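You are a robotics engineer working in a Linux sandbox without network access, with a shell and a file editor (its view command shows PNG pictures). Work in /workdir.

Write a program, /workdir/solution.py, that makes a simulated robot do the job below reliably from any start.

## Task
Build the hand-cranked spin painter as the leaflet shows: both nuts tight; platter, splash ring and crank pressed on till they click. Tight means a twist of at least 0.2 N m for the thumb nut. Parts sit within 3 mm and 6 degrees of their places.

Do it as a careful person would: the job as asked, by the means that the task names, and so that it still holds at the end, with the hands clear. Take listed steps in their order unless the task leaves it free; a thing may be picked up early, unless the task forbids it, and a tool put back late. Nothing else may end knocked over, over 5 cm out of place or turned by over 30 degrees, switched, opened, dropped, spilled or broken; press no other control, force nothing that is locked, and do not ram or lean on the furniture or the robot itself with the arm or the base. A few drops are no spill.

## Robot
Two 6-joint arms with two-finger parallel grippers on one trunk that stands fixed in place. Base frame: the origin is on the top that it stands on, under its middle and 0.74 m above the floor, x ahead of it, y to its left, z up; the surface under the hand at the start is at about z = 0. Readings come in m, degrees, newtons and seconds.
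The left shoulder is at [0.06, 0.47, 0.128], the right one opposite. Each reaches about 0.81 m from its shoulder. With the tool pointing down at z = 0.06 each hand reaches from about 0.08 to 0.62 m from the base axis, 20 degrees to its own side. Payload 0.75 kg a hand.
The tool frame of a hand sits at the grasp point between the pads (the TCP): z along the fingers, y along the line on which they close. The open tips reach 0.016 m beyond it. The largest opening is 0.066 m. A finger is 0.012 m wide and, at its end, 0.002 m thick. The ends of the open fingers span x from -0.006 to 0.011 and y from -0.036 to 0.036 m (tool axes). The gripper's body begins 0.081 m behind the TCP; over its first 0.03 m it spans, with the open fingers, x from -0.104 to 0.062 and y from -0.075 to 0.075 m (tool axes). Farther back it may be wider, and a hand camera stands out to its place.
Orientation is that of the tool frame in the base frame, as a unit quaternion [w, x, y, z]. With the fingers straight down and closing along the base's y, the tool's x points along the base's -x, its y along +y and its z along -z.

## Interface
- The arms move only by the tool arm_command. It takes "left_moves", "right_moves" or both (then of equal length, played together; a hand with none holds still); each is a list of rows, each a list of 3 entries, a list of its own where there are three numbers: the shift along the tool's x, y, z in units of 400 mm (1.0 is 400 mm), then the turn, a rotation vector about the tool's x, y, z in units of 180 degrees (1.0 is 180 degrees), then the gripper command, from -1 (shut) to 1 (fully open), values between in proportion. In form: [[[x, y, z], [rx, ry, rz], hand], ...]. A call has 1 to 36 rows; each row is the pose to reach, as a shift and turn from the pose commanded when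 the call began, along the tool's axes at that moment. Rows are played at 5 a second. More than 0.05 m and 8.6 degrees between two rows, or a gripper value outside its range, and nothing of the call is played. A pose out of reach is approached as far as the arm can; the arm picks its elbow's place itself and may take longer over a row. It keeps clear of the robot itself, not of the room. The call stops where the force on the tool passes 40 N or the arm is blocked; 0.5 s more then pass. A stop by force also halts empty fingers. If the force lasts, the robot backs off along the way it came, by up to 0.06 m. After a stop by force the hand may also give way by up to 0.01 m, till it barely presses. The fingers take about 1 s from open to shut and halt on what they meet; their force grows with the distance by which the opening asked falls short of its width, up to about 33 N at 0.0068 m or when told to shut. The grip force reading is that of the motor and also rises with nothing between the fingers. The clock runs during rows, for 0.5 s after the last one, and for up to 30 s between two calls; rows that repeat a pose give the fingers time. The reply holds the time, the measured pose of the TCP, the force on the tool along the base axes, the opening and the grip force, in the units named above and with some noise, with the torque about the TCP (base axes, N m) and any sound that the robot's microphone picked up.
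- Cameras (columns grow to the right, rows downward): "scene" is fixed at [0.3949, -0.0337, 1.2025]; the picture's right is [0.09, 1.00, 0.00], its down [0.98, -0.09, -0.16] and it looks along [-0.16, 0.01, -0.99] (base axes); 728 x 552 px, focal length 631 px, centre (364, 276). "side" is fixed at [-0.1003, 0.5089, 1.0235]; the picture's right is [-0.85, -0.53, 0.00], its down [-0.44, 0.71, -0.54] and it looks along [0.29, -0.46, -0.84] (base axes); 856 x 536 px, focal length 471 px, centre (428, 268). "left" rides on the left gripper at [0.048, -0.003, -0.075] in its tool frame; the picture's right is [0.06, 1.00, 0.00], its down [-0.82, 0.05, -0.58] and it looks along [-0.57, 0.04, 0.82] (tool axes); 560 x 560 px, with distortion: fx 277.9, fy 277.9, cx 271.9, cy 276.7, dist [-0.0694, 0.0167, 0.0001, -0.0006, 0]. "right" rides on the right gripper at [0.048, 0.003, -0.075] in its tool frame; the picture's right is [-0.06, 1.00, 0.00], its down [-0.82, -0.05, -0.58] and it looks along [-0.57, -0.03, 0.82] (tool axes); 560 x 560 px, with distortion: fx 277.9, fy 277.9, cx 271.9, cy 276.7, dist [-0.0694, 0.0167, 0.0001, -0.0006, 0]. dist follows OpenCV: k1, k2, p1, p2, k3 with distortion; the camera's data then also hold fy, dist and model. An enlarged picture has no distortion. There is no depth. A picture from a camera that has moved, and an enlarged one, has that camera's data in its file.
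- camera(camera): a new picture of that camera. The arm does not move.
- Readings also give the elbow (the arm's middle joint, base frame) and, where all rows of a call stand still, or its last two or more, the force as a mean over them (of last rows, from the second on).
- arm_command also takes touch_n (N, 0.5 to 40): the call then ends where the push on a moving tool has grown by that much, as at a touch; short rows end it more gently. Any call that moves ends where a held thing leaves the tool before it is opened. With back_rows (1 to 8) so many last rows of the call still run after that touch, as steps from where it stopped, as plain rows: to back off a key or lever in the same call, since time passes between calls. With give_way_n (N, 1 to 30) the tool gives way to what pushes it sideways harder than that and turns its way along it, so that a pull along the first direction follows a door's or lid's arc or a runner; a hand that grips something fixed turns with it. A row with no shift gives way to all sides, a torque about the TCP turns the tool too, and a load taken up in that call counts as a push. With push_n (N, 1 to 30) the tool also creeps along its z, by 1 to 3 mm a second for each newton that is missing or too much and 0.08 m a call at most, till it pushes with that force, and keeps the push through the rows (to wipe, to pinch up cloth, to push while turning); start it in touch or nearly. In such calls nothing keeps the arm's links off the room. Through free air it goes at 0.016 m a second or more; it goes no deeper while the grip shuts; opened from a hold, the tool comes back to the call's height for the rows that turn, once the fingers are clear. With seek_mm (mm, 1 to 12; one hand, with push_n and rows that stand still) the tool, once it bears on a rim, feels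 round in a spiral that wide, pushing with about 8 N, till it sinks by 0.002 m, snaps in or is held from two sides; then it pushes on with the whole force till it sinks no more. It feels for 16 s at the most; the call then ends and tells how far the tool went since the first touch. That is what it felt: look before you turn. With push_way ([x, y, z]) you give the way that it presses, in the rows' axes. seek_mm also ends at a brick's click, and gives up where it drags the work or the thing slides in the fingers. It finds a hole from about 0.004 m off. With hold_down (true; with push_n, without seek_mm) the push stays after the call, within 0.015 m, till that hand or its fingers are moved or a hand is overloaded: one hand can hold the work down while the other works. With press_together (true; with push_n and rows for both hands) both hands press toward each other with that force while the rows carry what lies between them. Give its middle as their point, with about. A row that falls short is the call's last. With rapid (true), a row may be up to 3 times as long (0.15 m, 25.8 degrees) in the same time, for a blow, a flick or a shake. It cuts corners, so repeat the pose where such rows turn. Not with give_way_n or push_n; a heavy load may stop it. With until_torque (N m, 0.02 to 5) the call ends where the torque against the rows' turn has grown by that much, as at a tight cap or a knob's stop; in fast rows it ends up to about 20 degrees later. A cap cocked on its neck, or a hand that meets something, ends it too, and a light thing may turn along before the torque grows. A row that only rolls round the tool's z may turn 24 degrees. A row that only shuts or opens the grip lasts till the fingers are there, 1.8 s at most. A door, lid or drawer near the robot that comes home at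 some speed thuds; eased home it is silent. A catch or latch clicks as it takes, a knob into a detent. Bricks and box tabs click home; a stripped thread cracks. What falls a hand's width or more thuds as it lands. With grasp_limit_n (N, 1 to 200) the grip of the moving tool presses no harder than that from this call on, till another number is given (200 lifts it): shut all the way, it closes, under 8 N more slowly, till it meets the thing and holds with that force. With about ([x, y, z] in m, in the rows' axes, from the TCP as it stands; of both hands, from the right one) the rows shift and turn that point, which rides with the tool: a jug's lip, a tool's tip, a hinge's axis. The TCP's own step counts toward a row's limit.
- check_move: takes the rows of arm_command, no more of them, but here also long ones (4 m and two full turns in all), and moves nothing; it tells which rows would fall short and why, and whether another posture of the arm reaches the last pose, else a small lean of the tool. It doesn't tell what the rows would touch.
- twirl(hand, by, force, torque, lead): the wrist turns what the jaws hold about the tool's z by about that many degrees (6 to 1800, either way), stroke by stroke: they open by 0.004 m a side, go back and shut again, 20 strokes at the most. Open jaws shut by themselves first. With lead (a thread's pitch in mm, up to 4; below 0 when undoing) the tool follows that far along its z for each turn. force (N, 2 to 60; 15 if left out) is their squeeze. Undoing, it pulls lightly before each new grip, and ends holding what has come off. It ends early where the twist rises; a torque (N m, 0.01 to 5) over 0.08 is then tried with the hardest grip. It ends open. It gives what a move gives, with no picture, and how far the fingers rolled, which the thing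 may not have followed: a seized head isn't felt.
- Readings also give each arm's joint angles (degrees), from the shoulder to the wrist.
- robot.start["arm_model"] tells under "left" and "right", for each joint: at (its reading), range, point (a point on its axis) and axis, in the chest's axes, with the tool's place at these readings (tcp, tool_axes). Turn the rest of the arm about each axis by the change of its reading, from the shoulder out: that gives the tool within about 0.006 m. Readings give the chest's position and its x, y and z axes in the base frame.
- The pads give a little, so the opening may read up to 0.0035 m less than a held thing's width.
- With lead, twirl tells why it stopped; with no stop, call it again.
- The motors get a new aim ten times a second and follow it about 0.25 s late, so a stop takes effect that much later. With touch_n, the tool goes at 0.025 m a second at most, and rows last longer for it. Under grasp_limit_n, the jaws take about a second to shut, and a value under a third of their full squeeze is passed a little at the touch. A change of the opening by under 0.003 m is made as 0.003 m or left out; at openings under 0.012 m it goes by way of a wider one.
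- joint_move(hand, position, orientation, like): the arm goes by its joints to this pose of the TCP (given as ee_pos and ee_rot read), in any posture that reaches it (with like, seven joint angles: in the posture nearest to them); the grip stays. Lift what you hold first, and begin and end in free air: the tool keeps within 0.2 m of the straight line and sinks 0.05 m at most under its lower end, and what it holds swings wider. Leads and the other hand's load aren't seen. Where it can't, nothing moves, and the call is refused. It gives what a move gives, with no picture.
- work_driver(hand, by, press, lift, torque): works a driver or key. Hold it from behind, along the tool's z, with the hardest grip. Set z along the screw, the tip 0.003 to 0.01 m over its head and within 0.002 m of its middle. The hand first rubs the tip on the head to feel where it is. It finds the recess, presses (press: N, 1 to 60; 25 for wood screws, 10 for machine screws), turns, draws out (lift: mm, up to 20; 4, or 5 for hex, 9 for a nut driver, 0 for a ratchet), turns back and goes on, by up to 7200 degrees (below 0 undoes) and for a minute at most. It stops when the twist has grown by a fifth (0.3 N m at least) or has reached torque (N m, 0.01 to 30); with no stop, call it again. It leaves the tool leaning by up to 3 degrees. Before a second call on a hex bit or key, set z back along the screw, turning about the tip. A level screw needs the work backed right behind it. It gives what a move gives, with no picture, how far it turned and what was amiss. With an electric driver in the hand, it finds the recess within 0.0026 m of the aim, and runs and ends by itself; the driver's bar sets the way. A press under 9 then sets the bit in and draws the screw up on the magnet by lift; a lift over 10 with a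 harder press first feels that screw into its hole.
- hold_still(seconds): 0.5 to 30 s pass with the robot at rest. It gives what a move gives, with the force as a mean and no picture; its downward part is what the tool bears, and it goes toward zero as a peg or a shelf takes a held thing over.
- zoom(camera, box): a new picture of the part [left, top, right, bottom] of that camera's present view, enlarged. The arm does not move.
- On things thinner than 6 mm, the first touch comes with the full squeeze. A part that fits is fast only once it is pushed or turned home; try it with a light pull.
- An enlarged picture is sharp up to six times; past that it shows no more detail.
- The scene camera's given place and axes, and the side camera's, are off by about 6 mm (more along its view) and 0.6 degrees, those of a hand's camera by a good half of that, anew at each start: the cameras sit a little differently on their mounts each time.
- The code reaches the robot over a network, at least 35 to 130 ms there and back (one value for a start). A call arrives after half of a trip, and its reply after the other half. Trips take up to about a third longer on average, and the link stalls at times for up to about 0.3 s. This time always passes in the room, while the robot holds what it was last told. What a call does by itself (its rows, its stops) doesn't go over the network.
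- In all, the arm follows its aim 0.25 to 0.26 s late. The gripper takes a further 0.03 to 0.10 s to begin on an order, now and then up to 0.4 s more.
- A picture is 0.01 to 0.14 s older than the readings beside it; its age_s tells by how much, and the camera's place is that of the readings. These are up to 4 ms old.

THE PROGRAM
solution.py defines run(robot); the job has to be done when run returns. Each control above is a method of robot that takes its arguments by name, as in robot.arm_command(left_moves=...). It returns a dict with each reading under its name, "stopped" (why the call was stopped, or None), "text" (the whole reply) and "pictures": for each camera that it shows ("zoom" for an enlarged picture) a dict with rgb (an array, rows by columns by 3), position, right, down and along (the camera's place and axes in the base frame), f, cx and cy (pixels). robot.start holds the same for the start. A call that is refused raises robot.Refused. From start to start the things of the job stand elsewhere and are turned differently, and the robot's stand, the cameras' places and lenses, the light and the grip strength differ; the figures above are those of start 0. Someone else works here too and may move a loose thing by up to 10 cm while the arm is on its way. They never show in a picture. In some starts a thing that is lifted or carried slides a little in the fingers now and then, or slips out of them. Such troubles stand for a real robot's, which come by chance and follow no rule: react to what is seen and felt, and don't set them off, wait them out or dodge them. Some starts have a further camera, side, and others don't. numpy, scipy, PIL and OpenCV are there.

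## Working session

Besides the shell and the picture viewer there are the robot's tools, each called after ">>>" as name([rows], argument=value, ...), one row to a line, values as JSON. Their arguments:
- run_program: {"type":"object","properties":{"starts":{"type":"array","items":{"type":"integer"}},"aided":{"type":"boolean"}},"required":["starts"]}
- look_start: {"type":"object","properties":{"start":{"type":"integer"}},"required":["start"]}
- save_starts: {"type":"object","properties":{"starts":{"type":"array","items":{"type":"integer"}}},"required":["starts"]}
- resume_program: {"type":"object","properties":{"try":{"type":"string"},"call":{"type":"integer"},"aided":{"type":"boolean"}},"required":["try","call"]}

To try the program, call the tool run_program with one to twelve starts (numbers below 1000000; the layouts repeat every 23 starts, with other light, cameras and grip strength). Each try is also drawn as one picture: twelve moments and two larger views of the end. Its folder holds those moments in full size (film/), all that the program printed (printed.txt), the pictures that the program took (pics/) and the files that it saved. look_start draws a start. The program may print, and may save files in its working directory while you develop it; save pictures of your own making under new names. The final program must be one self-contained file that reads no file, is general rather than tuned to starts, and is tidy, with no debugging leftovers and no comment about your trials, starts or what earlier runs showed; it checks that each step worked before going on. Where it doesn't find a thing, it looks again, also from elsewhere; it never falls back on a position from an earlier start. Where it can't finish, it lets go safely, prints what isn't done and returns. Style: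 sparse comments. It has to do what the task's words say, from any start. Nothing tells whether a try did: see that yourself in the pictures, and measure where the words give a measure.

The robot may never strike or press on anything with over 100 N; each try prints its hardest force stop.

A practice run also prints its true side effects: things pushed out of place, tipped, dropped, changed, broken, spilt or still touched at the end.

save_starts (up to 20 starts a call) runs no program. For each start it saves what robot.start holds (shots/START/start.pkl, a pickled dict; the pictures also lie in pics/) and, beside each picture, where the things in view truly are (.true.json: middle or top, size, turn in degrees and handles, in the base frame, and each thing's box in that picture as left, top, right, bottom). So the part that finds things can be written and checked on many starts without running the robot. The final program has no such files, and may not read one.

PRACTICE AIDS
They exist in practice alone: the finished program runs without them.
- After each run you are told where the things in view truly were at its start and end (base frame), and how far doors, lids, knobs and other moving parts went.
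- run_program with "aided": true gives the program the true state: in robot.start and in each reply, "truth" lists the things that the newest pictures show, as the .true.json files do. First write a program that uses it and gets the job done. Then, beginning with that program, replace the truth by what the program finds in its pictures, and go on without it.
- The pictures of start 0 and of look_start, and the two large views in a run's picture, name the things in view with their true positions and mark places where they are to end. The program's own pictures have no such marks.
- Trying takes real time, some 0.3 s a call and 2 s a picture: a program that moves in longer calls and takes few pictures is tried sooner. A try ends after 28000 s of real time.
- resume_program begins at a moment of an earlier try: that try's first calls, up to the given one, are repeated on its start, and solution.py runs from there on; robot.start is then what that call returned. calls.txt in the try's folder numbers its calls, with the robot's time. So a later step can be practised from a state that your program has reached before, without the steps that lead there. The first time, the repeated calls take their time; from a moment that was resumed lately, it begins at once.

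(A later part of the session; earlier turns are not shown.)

```bash
cd /workdir; cat src/b_arm.py
```

```text
# ---------------------------------------------------------------- arms

PINCH = shift(3.5 * MM, 0, 16.5 * MM)
FINGER = [Convex([(-2, -0.5, 18), (10, -0.5, 19), (-2, 2.5, 17), (10, 2.5, 18),
                  (-23, 7, -55), (28, 7, -55), (-23, 33, -55), (28, 33, -55)]),
          box((-23, 6, -90), (34, 45, -50))]
HAND = [box((-36, -76, -150), (36, 76, -80)), box((30, -22, -90), (64, 22, -70)), Round(45, -240, -140),
        Convex([(x, y, z) for x, z in ((-105, -80), (-115, -111), (-115, -170), (64, -170), (64, -80)) for y in (-30, 30)])]
UPPER_ARM, FOREARM = box((-15, -50, 0), (60, 50, 300)), Round(38, -40, 300)


def fingers(width):
    """Both fingers, in the tool's frame."""
    one = placed(FINGER, shift(y=width / 2))
    return one + placed(one, np.diag([1.0, -1.0, 1.0, 1.0]))


def reachable(q):
    return np.isfinite(q).all()


class Arm:
    """One arm. Joint vectors are as the motors read them; poses are the true ones."""

    UPPER, FORE, HAND = np.array([0.0595, 0.0, 0.3]), 0.3, 0.1997
    OPEN = 0.066
    LOW = np.array([-170, -95, 8, -170, 15, -168]) * DEG
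    HIGH = np.array([170, 66, 170, 170, 120, 168]) * DEG
    STIFFNESS = np.array([55, 265, 240, 65, 70, 10])
    ZONE = np.array([(41, 28, 57, 61), (41, -28, 57, 61), (-19, 49, 60, 58), (-19, -49, 60, 58)]) * MM  # Balls: middle, radius.
    PROBES = np.r_[np.zeros((1, 6)), 1e-5 * np.eye(6)]
    CUBE = np.array(list(itertools.product(np.linspace(-1, 1, 9), repeat=3)))

    def __init__(self, robot, side):
        self.robot, self.side = robot, side
        model = robot.start["arm_model"][side]
        self.shoulder = np.round(np.add(model["point"][1], robot.start["chest position"]), 3)
        s = np.sign(model["axis"][0][2])
        self.signs = np.array([s, 1, 1, s, 1, s])
        self.error, self.sounds = np.zeros(20), []
        self.read(robot.start)
        self.aim, self.grip, self.adrift = self.q.copy(), 1.0, True
        self.slack = np.zeros(6)
        self.lens = Picture(robot.start["pictures"][side], side)
        self.mount = inv(self.chain(self.q)[-1]) @ self.lens.given

    def chain(self, q):
        """Frames of shoulder, elbow, wrist and tool."""
        q = np.asarray(q)
        shoulder = shift(*self.shoulder) @ turn(2, q[..., 0]) @ turn(1, q[..., 1])
        elbow = shoulder @ shift(*self.UPPER) @ turn(1, q[..., 2])
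        wrist = elbow @ shift(z=self.FORE) @ turn(2, q[..., 3]) @ turn(1, q[..., 4])
        return shoulder, elbow, wrist, wrist @ turn(2, q[..., 5]) @ shift(z=self.HAND)

    def solve(self, T):
        """Joints of the ideal arm for poses; not a number where there are none."""
        w = T[..., :3, 3] - self.HAND * T[..., :3, 2] - self.shoulder
        a, d = norm(self.UPPER), norm(w)
        d = np.where((d > 0.05) & (d < a + self.FORE), d, np.nan)
        bend = np.arctan2(self.UPPER[0], self.UPPER[2])
        q1 = np.arctan2(w[..., 1], w[..., 0])
        q2 = np.arccos(w[..., 2] / d) - np.arccos((a * a + d * d - self.FORE ** 2) / (2 * a * d)) - bend
        q3 = np.arccos((d * d - a * a - self.FORE ** 2) / (2 * a * self.FORE)) + bend
        R = turn(1, -q2 - q3) @ turn(2, -q1) @ T
        return np.stack([q1, q2, q3, np.arctan2(R[..., 1, 2], R[..., 0, 2]),
                         np.arccos(R[..., 2, 2].clip(-1, 1)), np.arctan2(R[..., 2, 1], -R[..., 2, 0])], -1)

    @staticmethod
    def levers(q):
        """How gravity bears on shoulder, elbow and wrist."""
        hand = np.sin(q[..., 1] + q[..., 2] + q[..., 4])
        fore = np.sin(q[..., 1] + q[..., 2]) + hand / 3
        return np.stack([0 * hand, 1.5 * np.sin(q[..., 1] + 0.2) + fore, fore, 0 * hand, hand, 0 * hand], -1)

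    def bias(self, q, error=None):
        """What the joints truly stand at beyond their readings: offsets and sag."""
        e = self.error if error is None else error
        return e[:6] + self.levers(q) * (0, e[12], e[13], 0, e[14], 0)

    def friction(self, q):
        """How far an aim must lead its joint before that moves."""
        return ((0.3, 0.33, 0.55, 0.07, 0.1, 0.2) + self.levers(q) * (0, 0.21, 0, 0, 0, 0)) * DEG

    def lead(self, q, way):
        return q + np.sign(way) * self.friction(q) - self.levers(q) * (0, 0.68, 0.73, 0, 0, 0) * DEG

    def strain(self):
        """How far each aim leads its joint now, within the joint's friction."""
        return np.clip(self.aim - self.lead(self.q, 0), -self.friction(self.q), self.friction(self.q))

    def stand(self, error=None):
        """How the arm's foot sits differently from its model."""
        e = self.error if error is None else error
        return shift(*self.shoulder) @ twist([*e[15:], 0]) @ shift(*-self.shoulder)

    def tool(self, q=None, error=None):
        q = self.q if q is None else q
        return self.stand(error) @ self.chain(q + self.bias(q, error))[-1]

    def camera(self, q=None, error=None):
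        e = self.error if error is None else error
        return self.tool(q, e) @ twist(e[6:12]) @ self.mount

    def joints(self, T):
        """Readings at which the tool truly has these poses; not a number where it cannot."""
        q = self.solve(inv(self.stand()) @ T)
        q = q - self.bias(q - self.error[:6])
        return np.where(self.allows(q)[..., None], q, np.nan)

    def allows(self, q):
        return np.all((q > self.LOW) & (q < self.HIGH), -1)

    def foot_room(self, q, width):
        """How far the fingers are from the zone round the arm's foot that the robot refuses to enter."""
        balls = np.array([(3, 1, 7, 19), (0, 6, -82, 57)]) * MM + (0, width / 2, 0, 0)
        balls = np.r_[balls, balls * (1, -1, 1, 1)]
        middles = apply(self.chain(q)[-1], balls[:, :3]) - self.shoulder * (1, 1, 0)
        return (norm(middles[:, None] - self.ZONE[:, :3]) - balls[:, 3:] - self.ZONE[:, 3]).min()

    def way_up(self, tool):
        """How the hand leaves a pose, per unit of height: straight up, or along its fingers when beside the arm's foot."""
        near = np.clip((0.18 - norm((tool @ PINCH)[:2, 3] - self.shoulder[:2])) / 0.03, 0, 1)
        return UP + near * (tool[:3, 2] / tool[2, 2] - UP) if near else UP

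    def raised(self, tool, height):
        return shift(*height * self.way_up(tool)) @ tool

    def read(self, reply):
        self.reply = reply
        w, x, y, z = reply[self.side + "_ee_rot"]
        T = frame(Rotation.from_quat([x, y, z, w]).as_matrix(), reply[self.side + "_ee_pos"])
        q = np.delete(reply[self.side + "_joint angles"], 2) * self.signs * DEG
        F = self.chain(q + self.PROBES)[-1]
        J = (F[1:, :3, 3] - F[0, :3, 3]).T / 1e-5
        # The place is read more finely than the angles, so it corrects them.
        self.q = q + J.T @ np.linalg.solve(J @ J.T + 0.01 * np.eye(3), T[:3, 3] - F[0, :3, 3])
        self.width = reply[self.side + "_grip_width"]
        self.force = np.array(reply.get(self.side + "_mean force", reply[self.side + "_force"]))
        self.sounds += [reply["heard"]] if "heard" in reply else []
        self.twist = -T[:3, 2] @ reply[self.side + "_ft_torque"]
        return reply

    def play(self, path, grip=None, **options):
        """Sends the motors' aims through these joint vectors, one a row."""
        if not reachable(path):
            raise Failed("a pose is out of reach")
        self.grip = self.grip if grip is None else grip
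        aim, q = self.aim, self.q
        for k in range(0, len(path), 36):
            rows = [[(D[:3, 3] / 0.4).tolist(), (rotvec(D) / np.pi).tolist(), float(self.grip)]
                    for D in inv(self.chain(self.aim)[-1]) @ self.chain(path[k:k + 36])[-1]]
            reply = self.read(self.robot.arm_command(**{self.side + "_moves": rows}, **options))
            self.aim = np.array(path[k:k + 36][-1])
            short = "out of reach" in reply["text"]
            if reply["stopped"] or short:
                self.aim, self.adrift = self.q.copy(), True
                if short:
                    raise Failed("the arm fell short of a pose")
                if "left the tool" in reply["text"]:
                    raise Failed("the part slipped out of the fingers")
                break
        band, moved = self.friction(self.q), self.q - q
        expected = np.where(abs(moved) > 0.15 * DEG, np.sign(moved) * band,
                            np.clip(self.slack + self.aim - aim - moved, -band, band))
        self.slack = (expected + self.strain()) / 2
        return reply

    def rows(self, waypoints, last, step=0.035, angle=7.5 * DEG):
        """Joint vectors from `last` through the waypoints, a row apart."""
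        if not reachable(waypoints):
            raise Failed("a pose is out of reach")
        path = []
        for q in waypoints:
            F = self.chain(np.linspace(last, q, 9))[-1]
            metres = 8 * norm(np.diff(F[:, :3, 3], axis=0)).max()
            turned = 8 * max(norm(rotvec(inv(a) @ b)) for a, b in zip(F, F[1:]))
            n = int(np.ceil(max(metres / step, turned / angle, 1e-6)))
            path += list(np.linspace(last, q, n + 1)[1:])
            last = q
        return path

    def anchor(self):
        """Makes the aim known again after a call was cut short."""
        if self.adrift:
            self.aim, self.adrift = self.lead(self.q, 0), False
            T = self.chain(self.aim)[-1]
            self.read(self.robot.joint_move(hand=self.side, position=T[:3, 3].tolist(),
                                            orientation=np.roll(Rotation.from_matrix(T[:3, :3]).as_quat(), 1).tolist()))
            self.slack = self.strain()

    def travel(self, waypoints, grip=None, step=0.035):
        self.anchor()
        aims, way = [], np.zeros(6)
        for last, q in zip([self.q, *waypoints], waypoints):
            way = np.where(abs(q - last) > 0.05 * DEG, q - last, way)
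            aims.append(self.lead(q, way))
        reply = self.play(self.rows(aims, self.aim, step), grip)
        self.slack = self.strain()
        return reply

    def rates(self, at):
        """How a frame on the tool moves with the joints, and the joints with a pure shift of the aim."""
        true, ideal = (np.array([difference(T, F[0]) for T in F[1:]]).T / 1e-5
                       for F in (self.tool(self.q + self.PROBES) @ at, self.chain(self.q + self.PROBES)[-1]))
        return true, np.linalg.inv(ideal)[:, :3]

    def shifted(self, shifts):
        """Aims that keep the present one's orientation, which the robot follows only in coarse steps."""
        return self.solve(np.array([shift(*d) for d in shifts]) @ self.chain(self.aim)[-1])

    def glide(self, goal, at):
        """Brings a frame that rides with the tool to a point, allowing for the slack of each joint."""
        J, per_shift = self.rates(at)
        best = wanted = goal - (self.tool() @ at)[:3, 3]
        band = self.friction(self.q)
        for span in (9 * MM, 2 * MM, 0.5 * MM):
            shifts = best + span * self.CUBE
            pull = self.slack + shifts @ per_shift.T
            misses = (pull - pull.clip(-band, band)) @ J[:3].T - wanted
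            best = shifts[(norm(misses * (1, 1, 0.4)) ** 2 + (shifts - wanted) ** 2 @ (0.008, 0.008, 0.001)).argmin()]
        self.play(self.shifted(np.linspace(0, best, 2 + int(norm(best) / 0.012))[1:]))

    def relax(self):
        """Stops pushing on whatever the tool has met."""
        self.anchor()
        self.play(np.linspace(self.aim, self.lead(self.q, 0), 5)[1:])

    def roll(self, to, step, **options):
        """Turns the last joint alone, by a step a row."""
        rows = 2 + int(abs(to - self.aim[5]) / step)
        return self.play(np.linspace(self.aim, [*self.aim[:5], to], rows)[1:], **options)

    def give(self, at, force):
        """How far the joints yield when a frame on the tool pushes with this force."""
        return self.rates(at)[0][:3].T @ force / self.STIFFNESS

    def bear(self, q, at, force):
        """Aims at which the joints stand at q while a frame on the tool pushes with this force."""
        give = self.give(at, force)
        return self.lead(q, np.where(abs(give) > 0.1 * DEG, give, 0)) + give

    def outward(self, point):
        return unit((point - self.shoulder) * (1, 1, 0))

    def opening(self, width):
        return float(np.clip(2 * width / self.OPEN - 1, -1, 1))

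    def frames(self, q):
        return self.stand() @ np.array(self.chain(q + self.bias(q)))

    def solids(self):
        shoulder, elbow, _, tool = self.frames(self.q)
        return [UPPER_ARM.moved(shoulder), FOREARM.moved(elbow), *placed(HAND + fingers(self.width), tool)]

    def look(self, box=None):
        if box is None:
            data = self.robot.camera(camera=self.side)["pictures"][self.side]
        else:
            data = self.robot.zoom(camera=self.side, box=[int(b) for b in box])["pictures"]["zoom"]
        picture = Picture(data, self.side)
        picture.joints = self.solve(picture.given @ inv(self.mount))
        picture.masks = placed(fingers(self.width), inv(twist(self.error[6:12]) @ self.mount))
        picture.T = self.camera(picture.joints)
        return picture
```

```bash
cd /workdir; cat src/i_hands.py
```

```text
# ---------------------------------------------------------------- handling parts

def equivalent(kind, goal, T):
    """The pose nearest to T in which a part looks as it does at the goal."""
    D = inv(goal) @ T
    angle = np.arctan2(D[1, 0] - D[0, 1], D[0, 0] + D[1, 1])
    return goal @ turn(2, angle - wrap(angle, kind.period) if kind.period else angle)


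def excess(kind, T, goal):
    """How far the highest point of a part at T stands over where it would at the goal."""
    return (apply(T, kind.hull) - apply(equivalent(kind, goal, T), kind.hull))[:, 2].max()


class Handling(Survey):
    """Takes parts, carries them and lets them go."""

    def __init__(self, robot):
        super().__init__(robot)
        self.held = self.hold = self.grip = self.pinch = None
        self.origins = {}

    @property
    def carried(self):
        """The pose of the part in the hand."""
        return self.active.tool() @ self.hold

    def close_up(self, kind, T, margin):
        points = apply(T, kind.hull)
        middle = (points.min(0) + points.max(0)) / 2
        return self.hand_view(self.active, middle, norm(points - middle).max() + margin)

    def forget(self, part):
        self.room.parts.remove(part)
        self.missed.append(part)

    def recognise(self, part):
        """The pose of a loose part as seen from close by, or None."""
        kind, upset, relief = part.kind, part.kind in self.upset, self.relief(part)
        picture, others = self.close_up(kind, part.T, 12 * MM), self.screens(part)
        depth = 3 * MM * (picture.T[2, 2] > -0.6)
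        best = first = judge(kind, part.T, picture, 8 * MM, others, depth)

        def agreement(T, edges, colour):
            return edges * (colour > 0.2 or edges > 0.62 and (colour > 0.1 or alike(kind, T, part.T)))

        def merit(fit):
            return agreement(*fit) + 0.1 * (fit is first) + 0.1 * relief.allows(kind, fit[0])

        if kind is BRIDGE:  # From afar it looks much the same either way round.
            best = max(best, judge(kind, part.T @ turn(2, np.pi), picture, 8 * MM, others, depth), key=merit)
        if best[1] < (0.7 if upset else 0.55):
            poses = list(lookalikes(kind, part.T, picture))
            poses += relief.perches(kind, poses, picture.eye) if upset else []
            best = max([best, *(judge(kind, T, picture, 6 * MM, others, depth) for T in poses)], key=merit)
        if upset and agreement(*best) < 0.6:
            poses = [best[0], *tumbled(kind, part.T, self.hand_view(self.active))]
            freer = rummage(kind, poses, picture, others, self.room.dice)
        else:
            freer = judge(kind, best[0], picture, 3 * MM, others, 6 * MM, 10 * DEG * upset)
        T, edges, colour = freer if agreement(*freer) > agreement(*best) + (0.03 if kind.perched(best[0]) else 0.12) else best
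        dbg('inspect', kind.name, pose(T), '%.2f %.2f' % (edges, colour), 'perched %s' % relief.allows(kind, T) if kind.perched(T) else '')
        seen = agreement(T, edges, colour) > (0.42 if relief.allows(kind, T) else 0.6)
        return T if seen and not relief.mimics(kind, T, picture.eye) else None

    def inspect(self, part):
        """Measures a loose part; one that isn't there is forgotten."""
        kind, T = part.kind, self.recognise(part)
        if T is None:
            self.forget(part)
            raise Failed(f"the {kind.name} was not where it had been seen")
        T = equivalent(kind, T, part.T)
        change = norm(difference(T, part.T) * (0, 0, 20, 1, 1, 0.5))
        part.T, part.score = T, max(part.score, 1.0)
        if change > 0.2:
            part.score = 2.5
            raise Failed(f"the {kind.name} lies otherwise than it had seemed")

    def approach(self, point, at, within=0.6 * MM):
        """Lowers a frame on the tool to a point in ever shorter steps, on a slant that turns no joint back."""
        arm, outward = self.active, self.active.outward(point)
        up = arm.way_up(shift(*point - (arm.tool() @ at)[:3, 3]) @ arm.tool())
        for attempt in range(3):
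            slant = 0.15 * outward - 0.1 * np.sign(arm.slack[0]) * np.cross(UP, outward)
            if attempt:
                arm.glide(point + 12 * MM * (up + slant), at)
            for _ in range(14):
                height = (arm.tool() @ at)[2, 3] - point[2]
                if height > 3.5 * MM and arm.force[2] > 9:
                    raise Failed("the hand met something on its way down")
                if height < 0.8 * MM or height < 3.5 * MM and arm.force[2] > 5:
                    break
                height = max(0.0, height - np.clip(0.4 * height, 2.2 * MM, 20 * MM))
                arm.glide(point + height * up + min(height, 15 * MM) * slant, at)
                dbg('   approach', ((arm.tool() @ at)[:3, 3] - point) / MM, arm.force)
            if norm((arm.tool() @ at)[:2, 3] - point[:2]) < within:
                break

    def lower(self, point, step, force=4.0):
        """Lowers the held part to a point, or until it bears on something."""
        arm, free = self.active, np.clip(self.active.force[2], -1, 2)
        for _ in range(int(abs(self.carried[2, 3] - point[2]) / step) + 5):
            height = self.carried[2, 3] - point[2]
            if height < 0.6 * MM or arm.force[2] > free + force:
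                break
            arm.glide(point + max(0.0, height - step) * UP, self.hold)
            dbg('   lower', (self.carried[:3, 3] - point) / MM, arm.force)

    def lift(self, height):
        arm = self.active
        top = (arm.raised(arm.tool(), height) @ PINCH)[:3, 3]
        if arm.force[2] > 5 or arm.adrift:
            arm.relax()
        try:
            arm.glide(top, PINCH)
        except Failed:
            arm.travel([self.room.via(arm, arm.q, arm.tool()[2, 3] + height, None)])

    def take(self, plan):
        arm, part = plan.arm, plan.part
        kind, G = part.kind, inv(part.T) @ plan.pick.tool
        rise = pick_rise(kind, part.T, G)
        self.go(arm, plan.pick.hover, plan.grip.opening)
        self.inspect(part)
        if norm(difference(part.T @ G, arm.tool())[3:]) > 2 * DEG:
            self.go(arm, arm.joints(arm.raised(part.T @ G, rise)))
        self.approach((part.T @ G @ PINCH)[:3, 3], PINCH, 1.5 * MM)
        arm.play([arm.aim] * 3, -1.0, grasp_limit_n=plan.grip.force)
        dbg('grasp width', arm.width, plan.grip.width, arm.reply[arm.side + '_grasp_force'])
        if not plan.grip.fits(arm.width):
            arm.play([arm.aim] * 2, arm.opening(arm.width + 12 * MM))
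            self.forget(part)
            raise Failed(f"the fingers missed the {kind.name}")
        self.room.parts.remove(part)
        self.held, self.grip, self.hold = part, plan.grip, inv(arm.tool()) @ part.T
        self.pinch = (G @ PINCH)[:3, 3]
        if not part.perched and arm.way_up(plan.pick.tool) is UP:
            self.origins[kind] = part.T
        if plan.grip.squares:
            normal = self.hold[:3, abs(self.hold[1, :3]).argmax()]
            self.hold = nudge(PINCH, [0, 0, 0, *np.cross(normal, [0, np.sign(normal[1]), 0])]) @ self.hold
        self.hold[1, 3] -= apply(self.hold, self.pinch)[1]
        self.lift(max(rise, self.room.rise(part, part.T)))
        if not self.feel():
            raise Failed(f"the {kind.name} is not seen in the fingers")

    def feel(self):
        """Measures how the part lies in the fingers, and tells whether the picture showed it."""
        arm, kind = self.active, self.held.kind
        if not self.grip.fits(arm.width):
            raise Failed(f"the {kind.name} has left the fingers")
        picture = self.close_up(kind, self.carried, 8 * MM)
        tool, fits = arm.tool(picture.joints), []
        pivot = frame(tool[:3, :3], apply(tool @ self.hold, self.pinch))
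        spin = 3 * DEG * (kind.period > 0)
        for slide, swing in ((2 * MM, 3 * DEG), (5 * MM, 8 * DEG), (10 * MM, 20 * DEG)):
            spread = [slide, 2 * MM, slide, 3 * DEG, swing, spin]
            fits.append(match(kind.solids, tool @ self.hold, picture, spread, pivot))
            if fits[-1][1] > 0.6:
                break
        T, score = max(fits, key=lambda fit: fit[1] - 0.1 * (fit is not fits[0]))
        dbg('feel', kind.name, six(difference(inv(tool) @ T, self.hold)), '%.2f' % score, 'width', arm.width)
        seen = score > (0.35 if T is fits[0][0] else 0.48)
        if seen:
            self.hold = inv(tool) @ T
        return seen

    def carry(self, goal, tool, rise, within):
        """Brings the held part down over a pose, with the tool about as planned. Returns that pose."""
        arm, kind = self.active, self.held.kind
        for k in range(4):
            goal = equivalent(kind, goal, tool @ self.hold)
            off = difference(shift(z=rise) @ goal, self.carried)
            dbg('   carry', six(off))
            if k and norm(off[3:]) < within:
                break
            hover = shift(z=rise) @ goal @ inv(self.hold)
            higher = shift(*12 * MM * (UP + 0.15 * arm.outward(goal[:3, 3]))) @ hover
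            self.go(arm, arm.joints(hover), load=placed(kind.solids, self.hold), by=arm.joints(higher))
            self.feel()
        return goal

    def release(self, T, rise):
        arm, part = self.active, self.held
        arm.play([arm.aim] * 2, arm.opening(self.grip.opening))
        part.T, self.held = T, None
        self.room.parts.append(part)
        self.lift(rise)

    def set_down(self, goal, tool):
        goal = self.carry(goal, tool, HOVER, 2 * DEG)
        self.approach(goal[:3, 3] + 3 * MM * UP, self.hold, 3 * MM)
        self.lower(goal[:3, 3] - MM * UP, 2.5 * MM, 2.5)
        goal[:2, 3] = self.carried[:2, 3]
        self.release(goal, pick_rise(self.held.kind, goal, inv(self.hold)))

    def free_hand(self):
        """Lifts the hand clear, and puts what it still holds back where it was, or on a free spot."""
        arm, part, room = self.active, self.held, self.room
        rise = room.rise(part, self.carried) if part else HOVER
        if part and self.grip.fits(arm.width):
            self.lift(rise)
        if not (part and self.grip.fits(arm.width)):
            self.held = None
            if arm and arm.tool()[2, 3] < 0.15:
                if arm.grip == -1:
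                    arm.play([arm.aim] * 2, arm.opening(arm.width + 12 * MM))
                self.lift(rise)
            return None
        with contextlib.suppress(Failed):
            self.feel()
        spots = [flat(*spot, 0.0, yaw_of(self.carried)) for spot in free_spots(room, [arm], part)]
        origin = self.origins.get(part.kind)
        for T in [origin] * (origin is part.T) + spots + [part.T if origin is None else origin]:
            options = stances(arm, spun(T, part.kind.period) @ inv(self.hold), HOVER)
            if stance := best_stance(room, arm, options, self.grip.opening, room.obstacles(), 60):
                return self.set_down(T, stance.tool)
        raise Failed(f"there is no place to put the {part.kind.name} down")
```

```bash
cd /workdir; cat src/j_build.py
```

```text
# ---------------------------------------------------------------- building

HUB = shift(0.3 * MM, 0, PINCH[2, 3])


def likeliest(misses, play):
    """The best place to try for a hole, from where it was expected, after these places have failed."""
    spots = np.mgrid[-3:3.1:0.25, -3:3.1:0.25, 0:1].reshape(3, -1).T * MM
    belief = np.exp(-norm(spots) / (0.6 * MM))
    for miss in misses:
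        belief *= 1.03 - np.exp(-(norm((spots - miss)[:, :2]) / play) ** 4)
    return spots[(np.exp(-(norm(spots[:, None] - spots) / (0.9 * play)) ** 2) @ belief).argmax()]


class Workshop(Handling):
    """Fits the parts one by one."""

    ATTEMPTS = 12

    def __init__(self, robot):
        super().__init__(robot)
        self.tried_seat, self.fastened = None, set()

    def work_solids(self):
        return placed([solid for part in self.work for solid in part.solids], inv(self.part(BASE).T))

    def covers(self):
        """What may hide the work: loose parts, and the one that is in the hand or may be on its seat by now."""
        loose, seat = self.room.solids(*self.work), self.tried_seat
        if self.held:
            return loose + placed(self.held.kind.solids, self.carried)
        return loose + (placed(seat.kind.solids, self.goal(seat)) if seat else [])

    def move_work(self, T):
        """Notes that the base, with all that is on it, stands at this pose."""
        D = T @ inv(self.part(BASE).T)
        for part in self.work:
            part.T = D @ part.T

    def goal(self, seat):
        base, host = self.part(BASE), self.part(seat.host)
        T = base.T @ seat.at
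        T[:2, 3] = (host.T @ seat.at if seat.host in (BASE, BRIDGE) else host.T)[:2, 3]
        if seat.kind is CANVAS:
            T[:3, :3] = host.T[:3, :3]
        if seat.kind in MESHES:
            other = self.part(MESHES[seat.kind])
            phase = wrap(yaw_of(other.T) - yaw_of(base.T), other.kind.period) / other.kind.period
            T = T @ turn(2, np.pi + (0.5 - phase) * seat.kind.period)
        return T

    def find_work(self):
        """Looks for the base far and wide, with the fixed camera."""
        base, solids, covers = self.part(BASE), self.work_solids(), self.covers()
        uv = self.fixed["scene"].project(base.T[:3, 3])
        low = np.clip(uv - 160, 0, self.fixed["scene"].size - 320)
        picture = self.fixed_view("scene", (*low, *(low + 320)))
        starts = [search(solids, base.T @ turn(2, yaw), picture, shift(*base.T[:3, 3]), np.array([0.12, 0.12, 0, 0, 0, 0]))[0]
                  for yaw in np.arange(-40, 41, 5) * DEG]
        fits = [match(solids, T, picture, [8 * MM, 8 * MM, 0, 0, 0, 4 * DEG], others=placed(covers, T @ inv(base.T)))
                for T in [base.T, *starts]]
        T, score = max(fits, key=lambda fit: fit[1] - 0.05 * (fit is not fits[0]))
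        dbg('find_work', six(difference(T, base.T)), '%.2f %.2f' % (score, fits[0][1]))
        if score > 0.4:
            self.move_work(T)

    def orient(self):
        """Settles which way round the bare base lies, by its middle pin."""
        base, votes = self.part(BASE), np.zeros(2)
        tools = [tool_pose(30 * MM * UP, np.pi / 2, lean * DEG) @ shift(50 * MM, 0, -45 * MM) for lean in (-15, 0, 15, 30)]
        for _ in range(3):
            self.stand_over(base.T, np.pi, tools, HOVER, Arm.OPEN)
            picture, others = self.hand_view(self.active, apply(base.T, 30 * MM * UP), 0.1), self.screens(base)
            ways = [match(BASE.solids, T, picture, [10 * MM, 10 * MM, 0, 0, 0, 3 * DEG], others=others)
                    for T in spun(base.T, np.pi)]
            votes += [min(score, match(BASE.solids[2:3], T, picture, [2 * MM, 2 * MM, 0, 0, 0, 0], others=others)[1])
                      for T, score in ways]
            dbg('orient', votes)
            if np.ptp(votes) > 0.25:
                return self.move_work(ways[votes.argmax()][0])
        raise Failed("it is not clear which way round the base lies")

    def track(self, seat, least=0.0):
        """Measures where the work stands now, for it slides easily. A smaller move than `least` is ignored."""
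        picture, fits, base = self.hand_view(self.active), [], self.part(BASE)
        pivot, others = shift(*self.goal(seat)[:3, 3]), self.covers()
        for reach, swing in ((6 * MM, 1.5 * DEG), (25 * MM, 6 * DEG)):
            fits.append(match(self.work_solids(), base.T, picture, [reach, reach, 0, 0, 0, swing], pivot, others))
            if fits[-1][1] > 0.55:
                break
        T, score = max(fits, key=lambda fit: fit[1])
        if score < 0.4:
            raise Failed("the base was not where it had been seen")
        if norm(difference(T @ inv(base.T) @ pivot, pivot)[:3]) >= least:
            self.move_work(T)

    def sight(self, seat):
        """Measures the pin or rim that takes this seat's part."""
        self.track(seat)
        if seat.kind is BRIDGE:
            return
        host, board = self.part(seat.host), seat.host in (BASE, BRIDGE)
        mouth = self.goal(seat)[:3, 3] + seat.depth * UP
        pegs = [solid for solid in host.kind.solids[board:] if norm((host.T @ solid.at)[:2, 3] - mouth[:2]) < 3 * MM]
        picture = self.hand_view(self.active, mouth, 20 * MM + host.kind.radius * (seat.host in (PLATTER, TUB)))
        swing = 0 if board else min(host.kind.period / 2, 45 * DEG if seat.kind is CANVAS else 4 * DEG)
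        T, score = match(pegs, host.T, picture, [2.5 * MM, 2.5 * MM, 0, 0, 0, swing], others=self.screens(host))
        dbg('sight', six(difference(T, host.T)), '%.2f' % score)
        if score < 0.35:
            raise Failed(f"the place of the {seat.kind.name} is not seen")
        if seat.host is BASE:
            self.move_work(T)
        else:
            host.T = T
        if seat.kind in MESHES:
            other = self.part(MESHES[seat.kind])
            other.T = match(other.kind.solids, other.T, self.close_up(other.kind, other.T, 5 * MM),
                            [MM, MM, 0, 0, 0, other.kind.period / 2], others=self.screens(other))[0]

    def upright(self, goal):
        """The tool's pose that holds the part where it is, but turned as at the goal."""
        return frame(goal[:3, :3], self.carried[:3, 3]) @ inv(self.hold)

    def wiggle(self, goal, size):
        """Works the held part to and fro in several directions, bearing down lightly."""
        arm, kind, middle = self.active, self.held.kind, shift(*self.carried[:3, 3])
        outward = arm.outward(middle[:3, 3])
        sway = 2.5 * MM / kind.radius * (kind.period > 0)
        strokes = [np.r_[4 * MM * np.cos(a) * outward + 6 * MM * np.sin(a) * np.cross(UP, outward), 0, 0, sway * s]
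                   for a, s in zip(np.array([0, 90, 45, 135]) * DEG, (0, 0, 1, -1))]
        steps = [size * k * stroke for stroke in strokes for k in (1, 1, -1, -1, 1, 1, -1, -1)] + [np.zeros(6)]
        q = arm.joints(np.array([nudge(middle, step) @ self.upright(goal) for step in steps]))
        arm.play(arm.rows(arm.lead(q, 0) + arm.give(self.hold, -4.5 * UP), arm.aim))

    def sink(self, goal, height):
        """Slides the held part down to a height over its seat, wiggling it where it catches."""
        for size in (0, 0.8, 1.0, 1.3, 1.0, 1.5):
            if size:
                self.wiggle(goal, size)
                dbg('wiggled', size, six(difference(self.carried, goal)), self.active.force)
            self.lower(np.r_[self.carried[:2, 3], goal[2, 3] + height], 4 * MM, 4 + 3 * size)
            self.feel()
            dbg('sunk', '%.1f' % (height / MM), six(difference(self.carried, goal)), '%.1f' % (excess(self.held.kind, self.carried, goal) / MM - height / MM), self.active.force)
            if excess(self.held.kind, self.carried, goal) < height + 2.8 * MM:
                return
        raise Failed(f"the {self.held.kind.name} does not go down")

    def enter(self, seat, tool):
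        """Sets the held part on its pin, trying elsewhere where it meets the rim. Returns the pose to go on to."""
        kind, misses = seat.kind, []
        leeway = (0.6 if kind.radius > 0.06 else 1.2) * DEG
        goal = self.carry(self.goal(seat), tool, self.room.rise(self.held, self.goal(seat)), leeway)
        for attempt in range(8):
            if kind is not TUB:  # The tub hides the work from the camera.
                self.track(seat, (0.7 if attempt else 1.2) * MM)
            goal = equivalent(kind, self.goal(seat), goal)
            aim = goal[:3, 3] + likeliest(misses, seat.play)
            self.approach(aim + (seat.depth + 2 * MM) * UP, self.hold, 0.8 * MM)
            for wiggling in (False, True):
                if wiggling:
                    self.wiggle(goal, 0.8)
                    aim[:2] = self.carried[:2, 3]
                self.lower(aim + max(seat.depth - 4.5 * MM, MM) * UP, 2.2 * MM, 3.0)
                self.feel()
                height = excess(kind, self.carried, goal)
                dbg('peck' + 'W' * wiggling, (aim - goal[:3, 3])[:2] / MM, six(difference(self.carried, goal)), '%.1f' % ((height - seat.depth) / MM), self.active.force)
                if height < max(seat.depth - 2.4 * MM, 4 * MM):
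                    return goal
                if not wiggling:
                    misses.append(self.carried[:3, 3] - goal[:3, 3])
                if kind is RING or height > seat.depth + (1.2 if attempt else -0.5) * MM:
                    break
            self.lift(11 * MM)
            self.feel()
            if norm(difference(goal, self.carried)[3:]) > 1.3 * leeway:
                goal = self.carry(goal, tool, seat.depth + 14 * MM, leeway)
        raise Failed(f"the {kind.name} does not go on")

    def press(self, joints):
        """Bears down ever harder, in the posture that `joints` gives, until something clicks."""
        arm = self.active
        arm.sounds.clear()
        for force in (6, 10, 14, 18, 22, 26, 30, 33, 36, 46):
            reply = arm.play(np.linspace(arm.aim, arm.bear(joints(), PINCH, -force * UP), 4)[1:])
            dbg('   press', force, (arm.tool() @ PINCH)[:3, 3] / MM, arm.force, arm.width)
            if reply["stopped"] or arm.sounds:
                break
        arm.relax()
        return bool(arm.sounds)

    def stand_over(self, T, period, tools, rise, opening, skip=()):
        """Brings the better placed hand over a pose, ready to take one of these tool poses on it."""
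        room, best = self.room, (Stance(60, None, None), None)
        for arm, G in itertools.product(self.arms.values(), tools):
            options = stances(arm, spun(T, period) @ G, rise)
            if stance := best_stance(room, arm, options, opening, room.obstacles(*skip), best[0].cost):
                best = stance, arm
        stance, arm = best
        if arm is None:
            raise Failed("no hand can get there")
        room.tried.append(stance.tool)
        self.go(arm, stance.hover, opening)

    def press_ring(self, seat, ring):
        """The ring only snaps under a push through its middle, so the open fingers wedge into its opening."""
        top, middle = shift(z=RING.height) @ flat(*ring.T[:3, 3], yaw_of(self.part(CANVAS).T)), shift(2.5 * MM)
        self.stand_over(top, CANVAS.period, [tool_pose((0, 0, 0), 0) @ inv(middle)], 35 * MM, Arm.OPEN, [ring])
        arm = self.active
        ring.T, score = match(RING.solids, ring.T, self.close_up(RING, ring.T, 10 * MM), [4 * MM, 4 * MM, 2 * MM, 0, 0, 0])
        if score < 0.4:
            raise Failed("the splash ring is not seen on the tub")
        point = ring.T[:3, 3] + RING.height * UP
        self.approach(point, middle, MM)
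        for depth in np.arange(2, 12, 2) * MM:
            if arm.force[2] < 5:
                arm.glide(point - depth * UP, middle)
                dbg('   down', ((arm.tool() @ middle)[:3, 3] - point) / MM, arm.force, arm.width)
        clicked = arm.force[2] > 3 and self.press(lambda: arm.q)
        arm.play([arm.aim] * 2, arm.opening(Arm.OPEN - 7 * MM))
        self.lift(45 * MM)
        return clicked

    def regrip(self, nut, hub):
        """Opens, turns the hand back as far as it goes and takes the nut again. Returns the wrist's own drag."""
        arm = self.active
        arm.play([arm.aim], arm.opening(GRIPS[NUT][0].opening))
        arm.anchor()
        arm.roll(-140 * DEG, 22 * DEG)
        drag = -arm.twist
        picture, spread = self.close_up(NUT, nut.T, 6 * MM), [6 * MM, 6 * MM, 2 * MM, 0, 0, 10 * DEG]
        T, score = max((match(NUT.solids, T, picture, spread) for T in nut.T @ turn(2, np.array([0, 10, -10]) * DEG)),
                       key=lambda fit: fit[1])
        dbg('nut', pose(T), '%.2f' % score, 'hub', (arm.tool() @ hub)[:3, 3] / MM, '%.2f' % arm.twist)
        if score < 0.3:
            raise Failed("the thumb nut is not seen on its post")
        self.move_work(shift(*(T - nut.T)[:2, 3]) @ self.part(BASE).T)
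        nut.T, point = T, np.r_[T[:2, 3], 66 * MM]
        if np.any(abs((arm.tool() @ hub)[:3, 3] - point) > np.array([1.2, 1.2, 2]) * MM):
            arm.glide(point + 8 * MM * UP, hub)
            self.approach(point, hub, MM)
        arm.play([arm.lead(arm.q, 0)] * 3, -1.0, grasp_limit_n=200)
        dbg('  gripped', (arm.tool() @ hub)[:3, 3] / MM, arm.width, '%.2f' % arm.twist, arm.force)
        if not GRIPS[NUT][0].fits(arm.width):
            raise Failed("the fingers missed the thumb nut")
        return drag

    def tighten(self, enough):
        """Turns on, a little at a time, and returns the greatest twist that the wrist gave."""
        arm, twists = self.active, [0.0]
        while len(twists) < 11 and np.mean(twists[-2:]) < enough and arm.aim[5] < 160 * DEG:
            arm.roll(arm.aim[5] + 4 * DEG, 22 * DEG)
            twists.append(arm.twist)
        arm.roll(arm.q[5], 22 * DEG)
        dbg('tighten', np.array(twists), arm.width)
        return np.convolve(twists, (0.5, 0.5)).max()

    def screw(self, seat, nut):
        """Runs the nut down its post stroke by stroke, and tightens it."""
        arm, grip, drags, borne = self.active, GRIPS[NUT][0], [], None
        if (arm.tool() @ PINCH)[2, 3] > nut.T[2, 3] + NUT.height:
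            self.stand_over(nut.T, 0, [tool_pose((0, 0, 3 * MM), 0) @ inv(HUB)], HOVER, grip.opening, [nut])
            arm = self.active
        for _ in range(18):
            drags.append(self.regrip(nut, HUB if borne is None else shift(MM) @ HUB))
            if borne is None:
                start = arm.q[5]
                borne = [] if arm.roll(155 * DEG, 12 * DEG, until_torque=0.12)["stopped"] else None
                nut.T = shift(z=-1.25 * MM * (arm.q[5] - start) / (2 * np.pi)) @ nut.T
                dbg('stroke', '%.0f %.2f' % ((arm.q[5] - start) / DEG, arm.twist), arm.force, arm.width)
                continue
            drag = max(0.05, np.median(drags))
            borne.append(self.tighten(drag + 0.32) - drag)
            if max(borne) > (0.29 if len(borne) < 3 else 0.23):
                break
            if borne[-1] < 0.1:
                borne = None
        arm.play([arm.aim] * 2, arm.opening(grip.opening))
        self.lift(HOVER + NUT.height)
        return max(borne or [0]) > 0.23

    def spot(self, seat):
        """Looks for a part on or over a seat. Returns its pose and how well the picture agrees."""
        kind = seat.kind
        self.track(seat)
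        goal, others = self.goal(seat), [solid for part in self.work for solid in part.solids]
        tilt, spin = 3 * DEG * (kind.radius > 0.035), min(kind.period / 2, 15 * DEG if kind is not PLATTER else 45 * DEG)
        picture = self.close_up(kind, shift(z=seat.depth / 2) @ goal, 10 * MM + seat.depth / 2)
        fits = []
        for height in np.arange(0, seat.depth + 3 * MM, 8 * MM):
            fits.append(match(kind.solids, shift(z=height) @ goal, picture, [MM, MM, 5 * MM, tilt, tilt, spin], others=others))
            if fits[0][1] > 0.6:
                break
        T, score = max(fits, key=lambda fit: fit[1] - 0.08 * (fit is not fits[0]))
        dbg('check', kind.name, six(difference(T, equivalent(kind, goal, T))), '%.2f %.2f' % (score, colour_share(kind, T, picture, others)), 'excess %.1f' % (excess(kind, T, goal) / MM))
        return T, score * (colour_share(kind, T, picture, others) > 0.2)

    def beside(self, seat, part):
        """Whether a loose part is on a seat, or so near that it may hide it."""
        return norm((part.T - self.goal(seat))[:2, 3]) < 15 * MM + part.kind.radius * part.perched

    def seated(self, seat, looking=False):
        """The part that is on a seat's pin, if any; looks from other sides where the first view leaves doubt."""
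        kind, goal, grip, views = seat.kind, self.goal(seat), GRIPS[seat.kind][0], []
        near = [part for part in self.room.parts if part.kind is kind and not part.fitted and self.beside(seat, part)]
        self.room.parts = [part for part in self.room.parts if part not in near]
        for k in range(3):
            if k or not looking:
                rise = pick_rise(kind, goal, grip.tools[0]) + seat.depth
                self.stand_over(goal, seat.period, grip.tools, rise, grip.opening)
            views.append(self.spot(seat))
            if views[-1][1] > 0.55:
                break
        T, score = max(views, key=lambda view: view[1])
        if score > 0.45:
            self.room.parts.append(Part(kind, T, 2.0))
            return self.room.parts[-1]
        self.room.parts += [part for part in near if part.perched and not looking]
        return None

    def examine(self, part):
        """Takes a close look at a part that seems to lie so that no hand can take it."""
        points = apply(part.T, part.kind.hull)
        over = shift(*points.mean(0)[:2], points[:, 2].max() + HOVER)
        self.stand_over(over, 0, [tool_pose((0, 0, 0), 0, lean * DEG) @ inv(PINCH) for lean in (0, 20, 40)], HOVER, Arm.OPEN)
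        self.inspect(part)

    def plan(self, seat, stray=None):
        """The next carry: straight to the seat, or by way of a free spot where that spares an awkward reach."""
        room, arms, goals = self.room, self.arms.values(), spun(self.goal(seat), seat.period)
        fitted = sum(part.kind is seat.kind for part in self.work)
        self.search({seat.kind: fitted + 1}, LIKELY)
        loose = [part for part in room.parts if part.kind is seat.kind and not part.fitted]
        loose = sorted(loose, key=lambda part: -part.score)[:KIT[seat.kind] - fitted]
        loose = [stray] if stray else [part for part in loose if part.score > SURE] or loose
        plans = [plan for part in loose if (plan := plan_carry(room, arms, part, part.T, goals, seat))]
        best = min(plans, key=lambda plan: plan.cost, default=None)
        bound = best.cost - (25 if seat.kind in (WASHER, BRIDGE) else 4) if best else 60
        if bound > 0:
            best = next(filter(None, (plan_relay(room, arms, part, goals, seat, bound) for part in loose)), best)
        if best is None or best.cost > 34:
            bound = 80 if best is None else best.cost
            fallen = [part for part in loose if not upright(part.T)]
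            best = next(filter(None, (plan_turn(room, arms, part, goals, seat, bound) for part in fallen)), best)
        if best is None and loose:
            self.examine(loose[0])
        if best is None:
            raise Failed(f"no hand can bring the {seat.kind.name}" if loose else f"the {seat.kind.name} is not found")
        dbg('plan', seat.kind.name, pose(best.part.T), 'direct' if best.seat else 'relay ' + pose(best.goal), best.arm.side, '%.1f %.1f %.1f' % (best.cost, best.pick.cost, best.place.cost), (best.arm.joints(best.pick.tool) / DEG).round(), (best.arm.joints(best.place.tool) / DEG).round())
        room.tried += [best.pick.tool, best.place.tool]
        return best

    def bring(self, seat, stray):
        """Fetches a part, or takes the one that is caught over the seat, and slides it home."""
        kind = seat.kind
        for _ in range(4):
            if (plan := self.plan(seat, stray)).seat:
                break
            self.take(plan)
            self.set_down(plan.goal, plan.place.tool)
        else:
            raise Failed(f"the {kind.name} cannot be brought into reach")
        if not self.beside(seat, plan.part):
            self.go(plan.arm, plan.place.hover, plan.grip.opening)
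            self.sight(seat)
        self.take(plan)
        self.tried_seat = seat
        goal = self.enter(seat, plan.place.tool)
        if kind not in (NUT, RING):
            self.sink(goal, MM + max(0.0, 2 * MM - plan.grip.height))
        if kind in (PLATTER, CRANK) and self.press(lambda: plan.arm.joints(self.upright(goal))):
            self.fastened.add(seat)
        self.release(self.carried if kind is NUT else goal, self.room.rise(plan.part, goal))

    def home(self, seat, part):
        """Whether a part is as far on as it gets before it is screwed or wedged down."""
        off = difference(part.T, equivalent(part.kind, self.goal(seat), part.T))
        if part.kind is NUT:
            return off[2] < 10 * MM
        pressed = part.kind not in (PLATTER, CRANK) or seat in self.fastened
        return seat in self.fastened or pressed and excess(part.kind, part.T, self.goal(seat)) < 2.6 * MM

    def fit(self, seat):
        kind = seat.kind
        if len(self.work) == 1 and not self.tried_seat:
            self.orient()
        part = self.seated(seat) if self.tried_seat is seat else None
        if not (part and self.home(seat, part)):
            self.bring(seat, part)
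            part = self.seated(seat, looking=True)
            if not (part and self.home(seat, part)):
                raise Failed(f"the {kind.name} is not on its seat")
        if kind in (NUT, RING) and seat not in self.fastened:
            if not (self.screw if kind is NUT else self.press_ring)(seat, part):
                raise Failed(f"the {kind.name} is not fast")
            self.fastened.add(seat)
            part = self.seated(seat, looking=True)
            if not part or excess(kind, part.T, self.goal(seat)) > 2.6 * MM:
                self.fastened.remove(seat)
                raise Failed(f"the {kind.name} is not all the way down")
        part.T, part.fitted = flat(*part.T[:2, 3], self.goal(seat)[2, 3], yaw_of(part.T)), True
        self.tried_seat = None
        spare = [other for other in self.room.parts if other.kind is kind and not other.fitted]
        complete = sum(other.kind is kind for other in self.work) == KIT[kind]
        self.room.parts = [other for other in self.room.parts if not (other in spare and (complete or other.perched))]

    def regroup(self, seat):
        """After a step has failed: frees the hand, steps back and takes stock again."""
        self.upset.add(seat.kind)
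        self.free_hand()
        self.park()
        self.find_work()
        for part in self.room.parts:
            part.score = max(0.85 * part.score, *(1.05 * level * (part.score > level) for level in (SURE, LIKELY)))
        self.room.parts = [part for part in self.room.parts if part.fitted or part.score > 0.3]
        self.take_stock(self.overview(), [*{later.kind for later in SEATS[SEATS.index(seat):]}, WASHER_REST])

    def persist(self, seat):
        self.room.tried = []
        for attempt in range(self.ATTEMPTS):
            try:
                if attempt:
                    self.regroup(seat)
                return self.fit(seat)
            except (*TROUBLES, self.robot.Refused) as trouble:
                dbg('TROUBLE', trouble, '' if isinstance(trouble, Failed) else traceback.format_exc())
                print(f"{seat.kind.name}: {trouble}")
        raise Failed(f"the {seat.kind.name} could not be fitted")

    def withdraw(self):
        """Puts down what the hand still holds and takes the arm clear of the work."""
        for _ in range(3):
            with contextlib.suppress(*TROUBLES, self.robot.Refused):
                self.free_hand()
                return self.park()
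        print("The hand could not be taken clear.")
```

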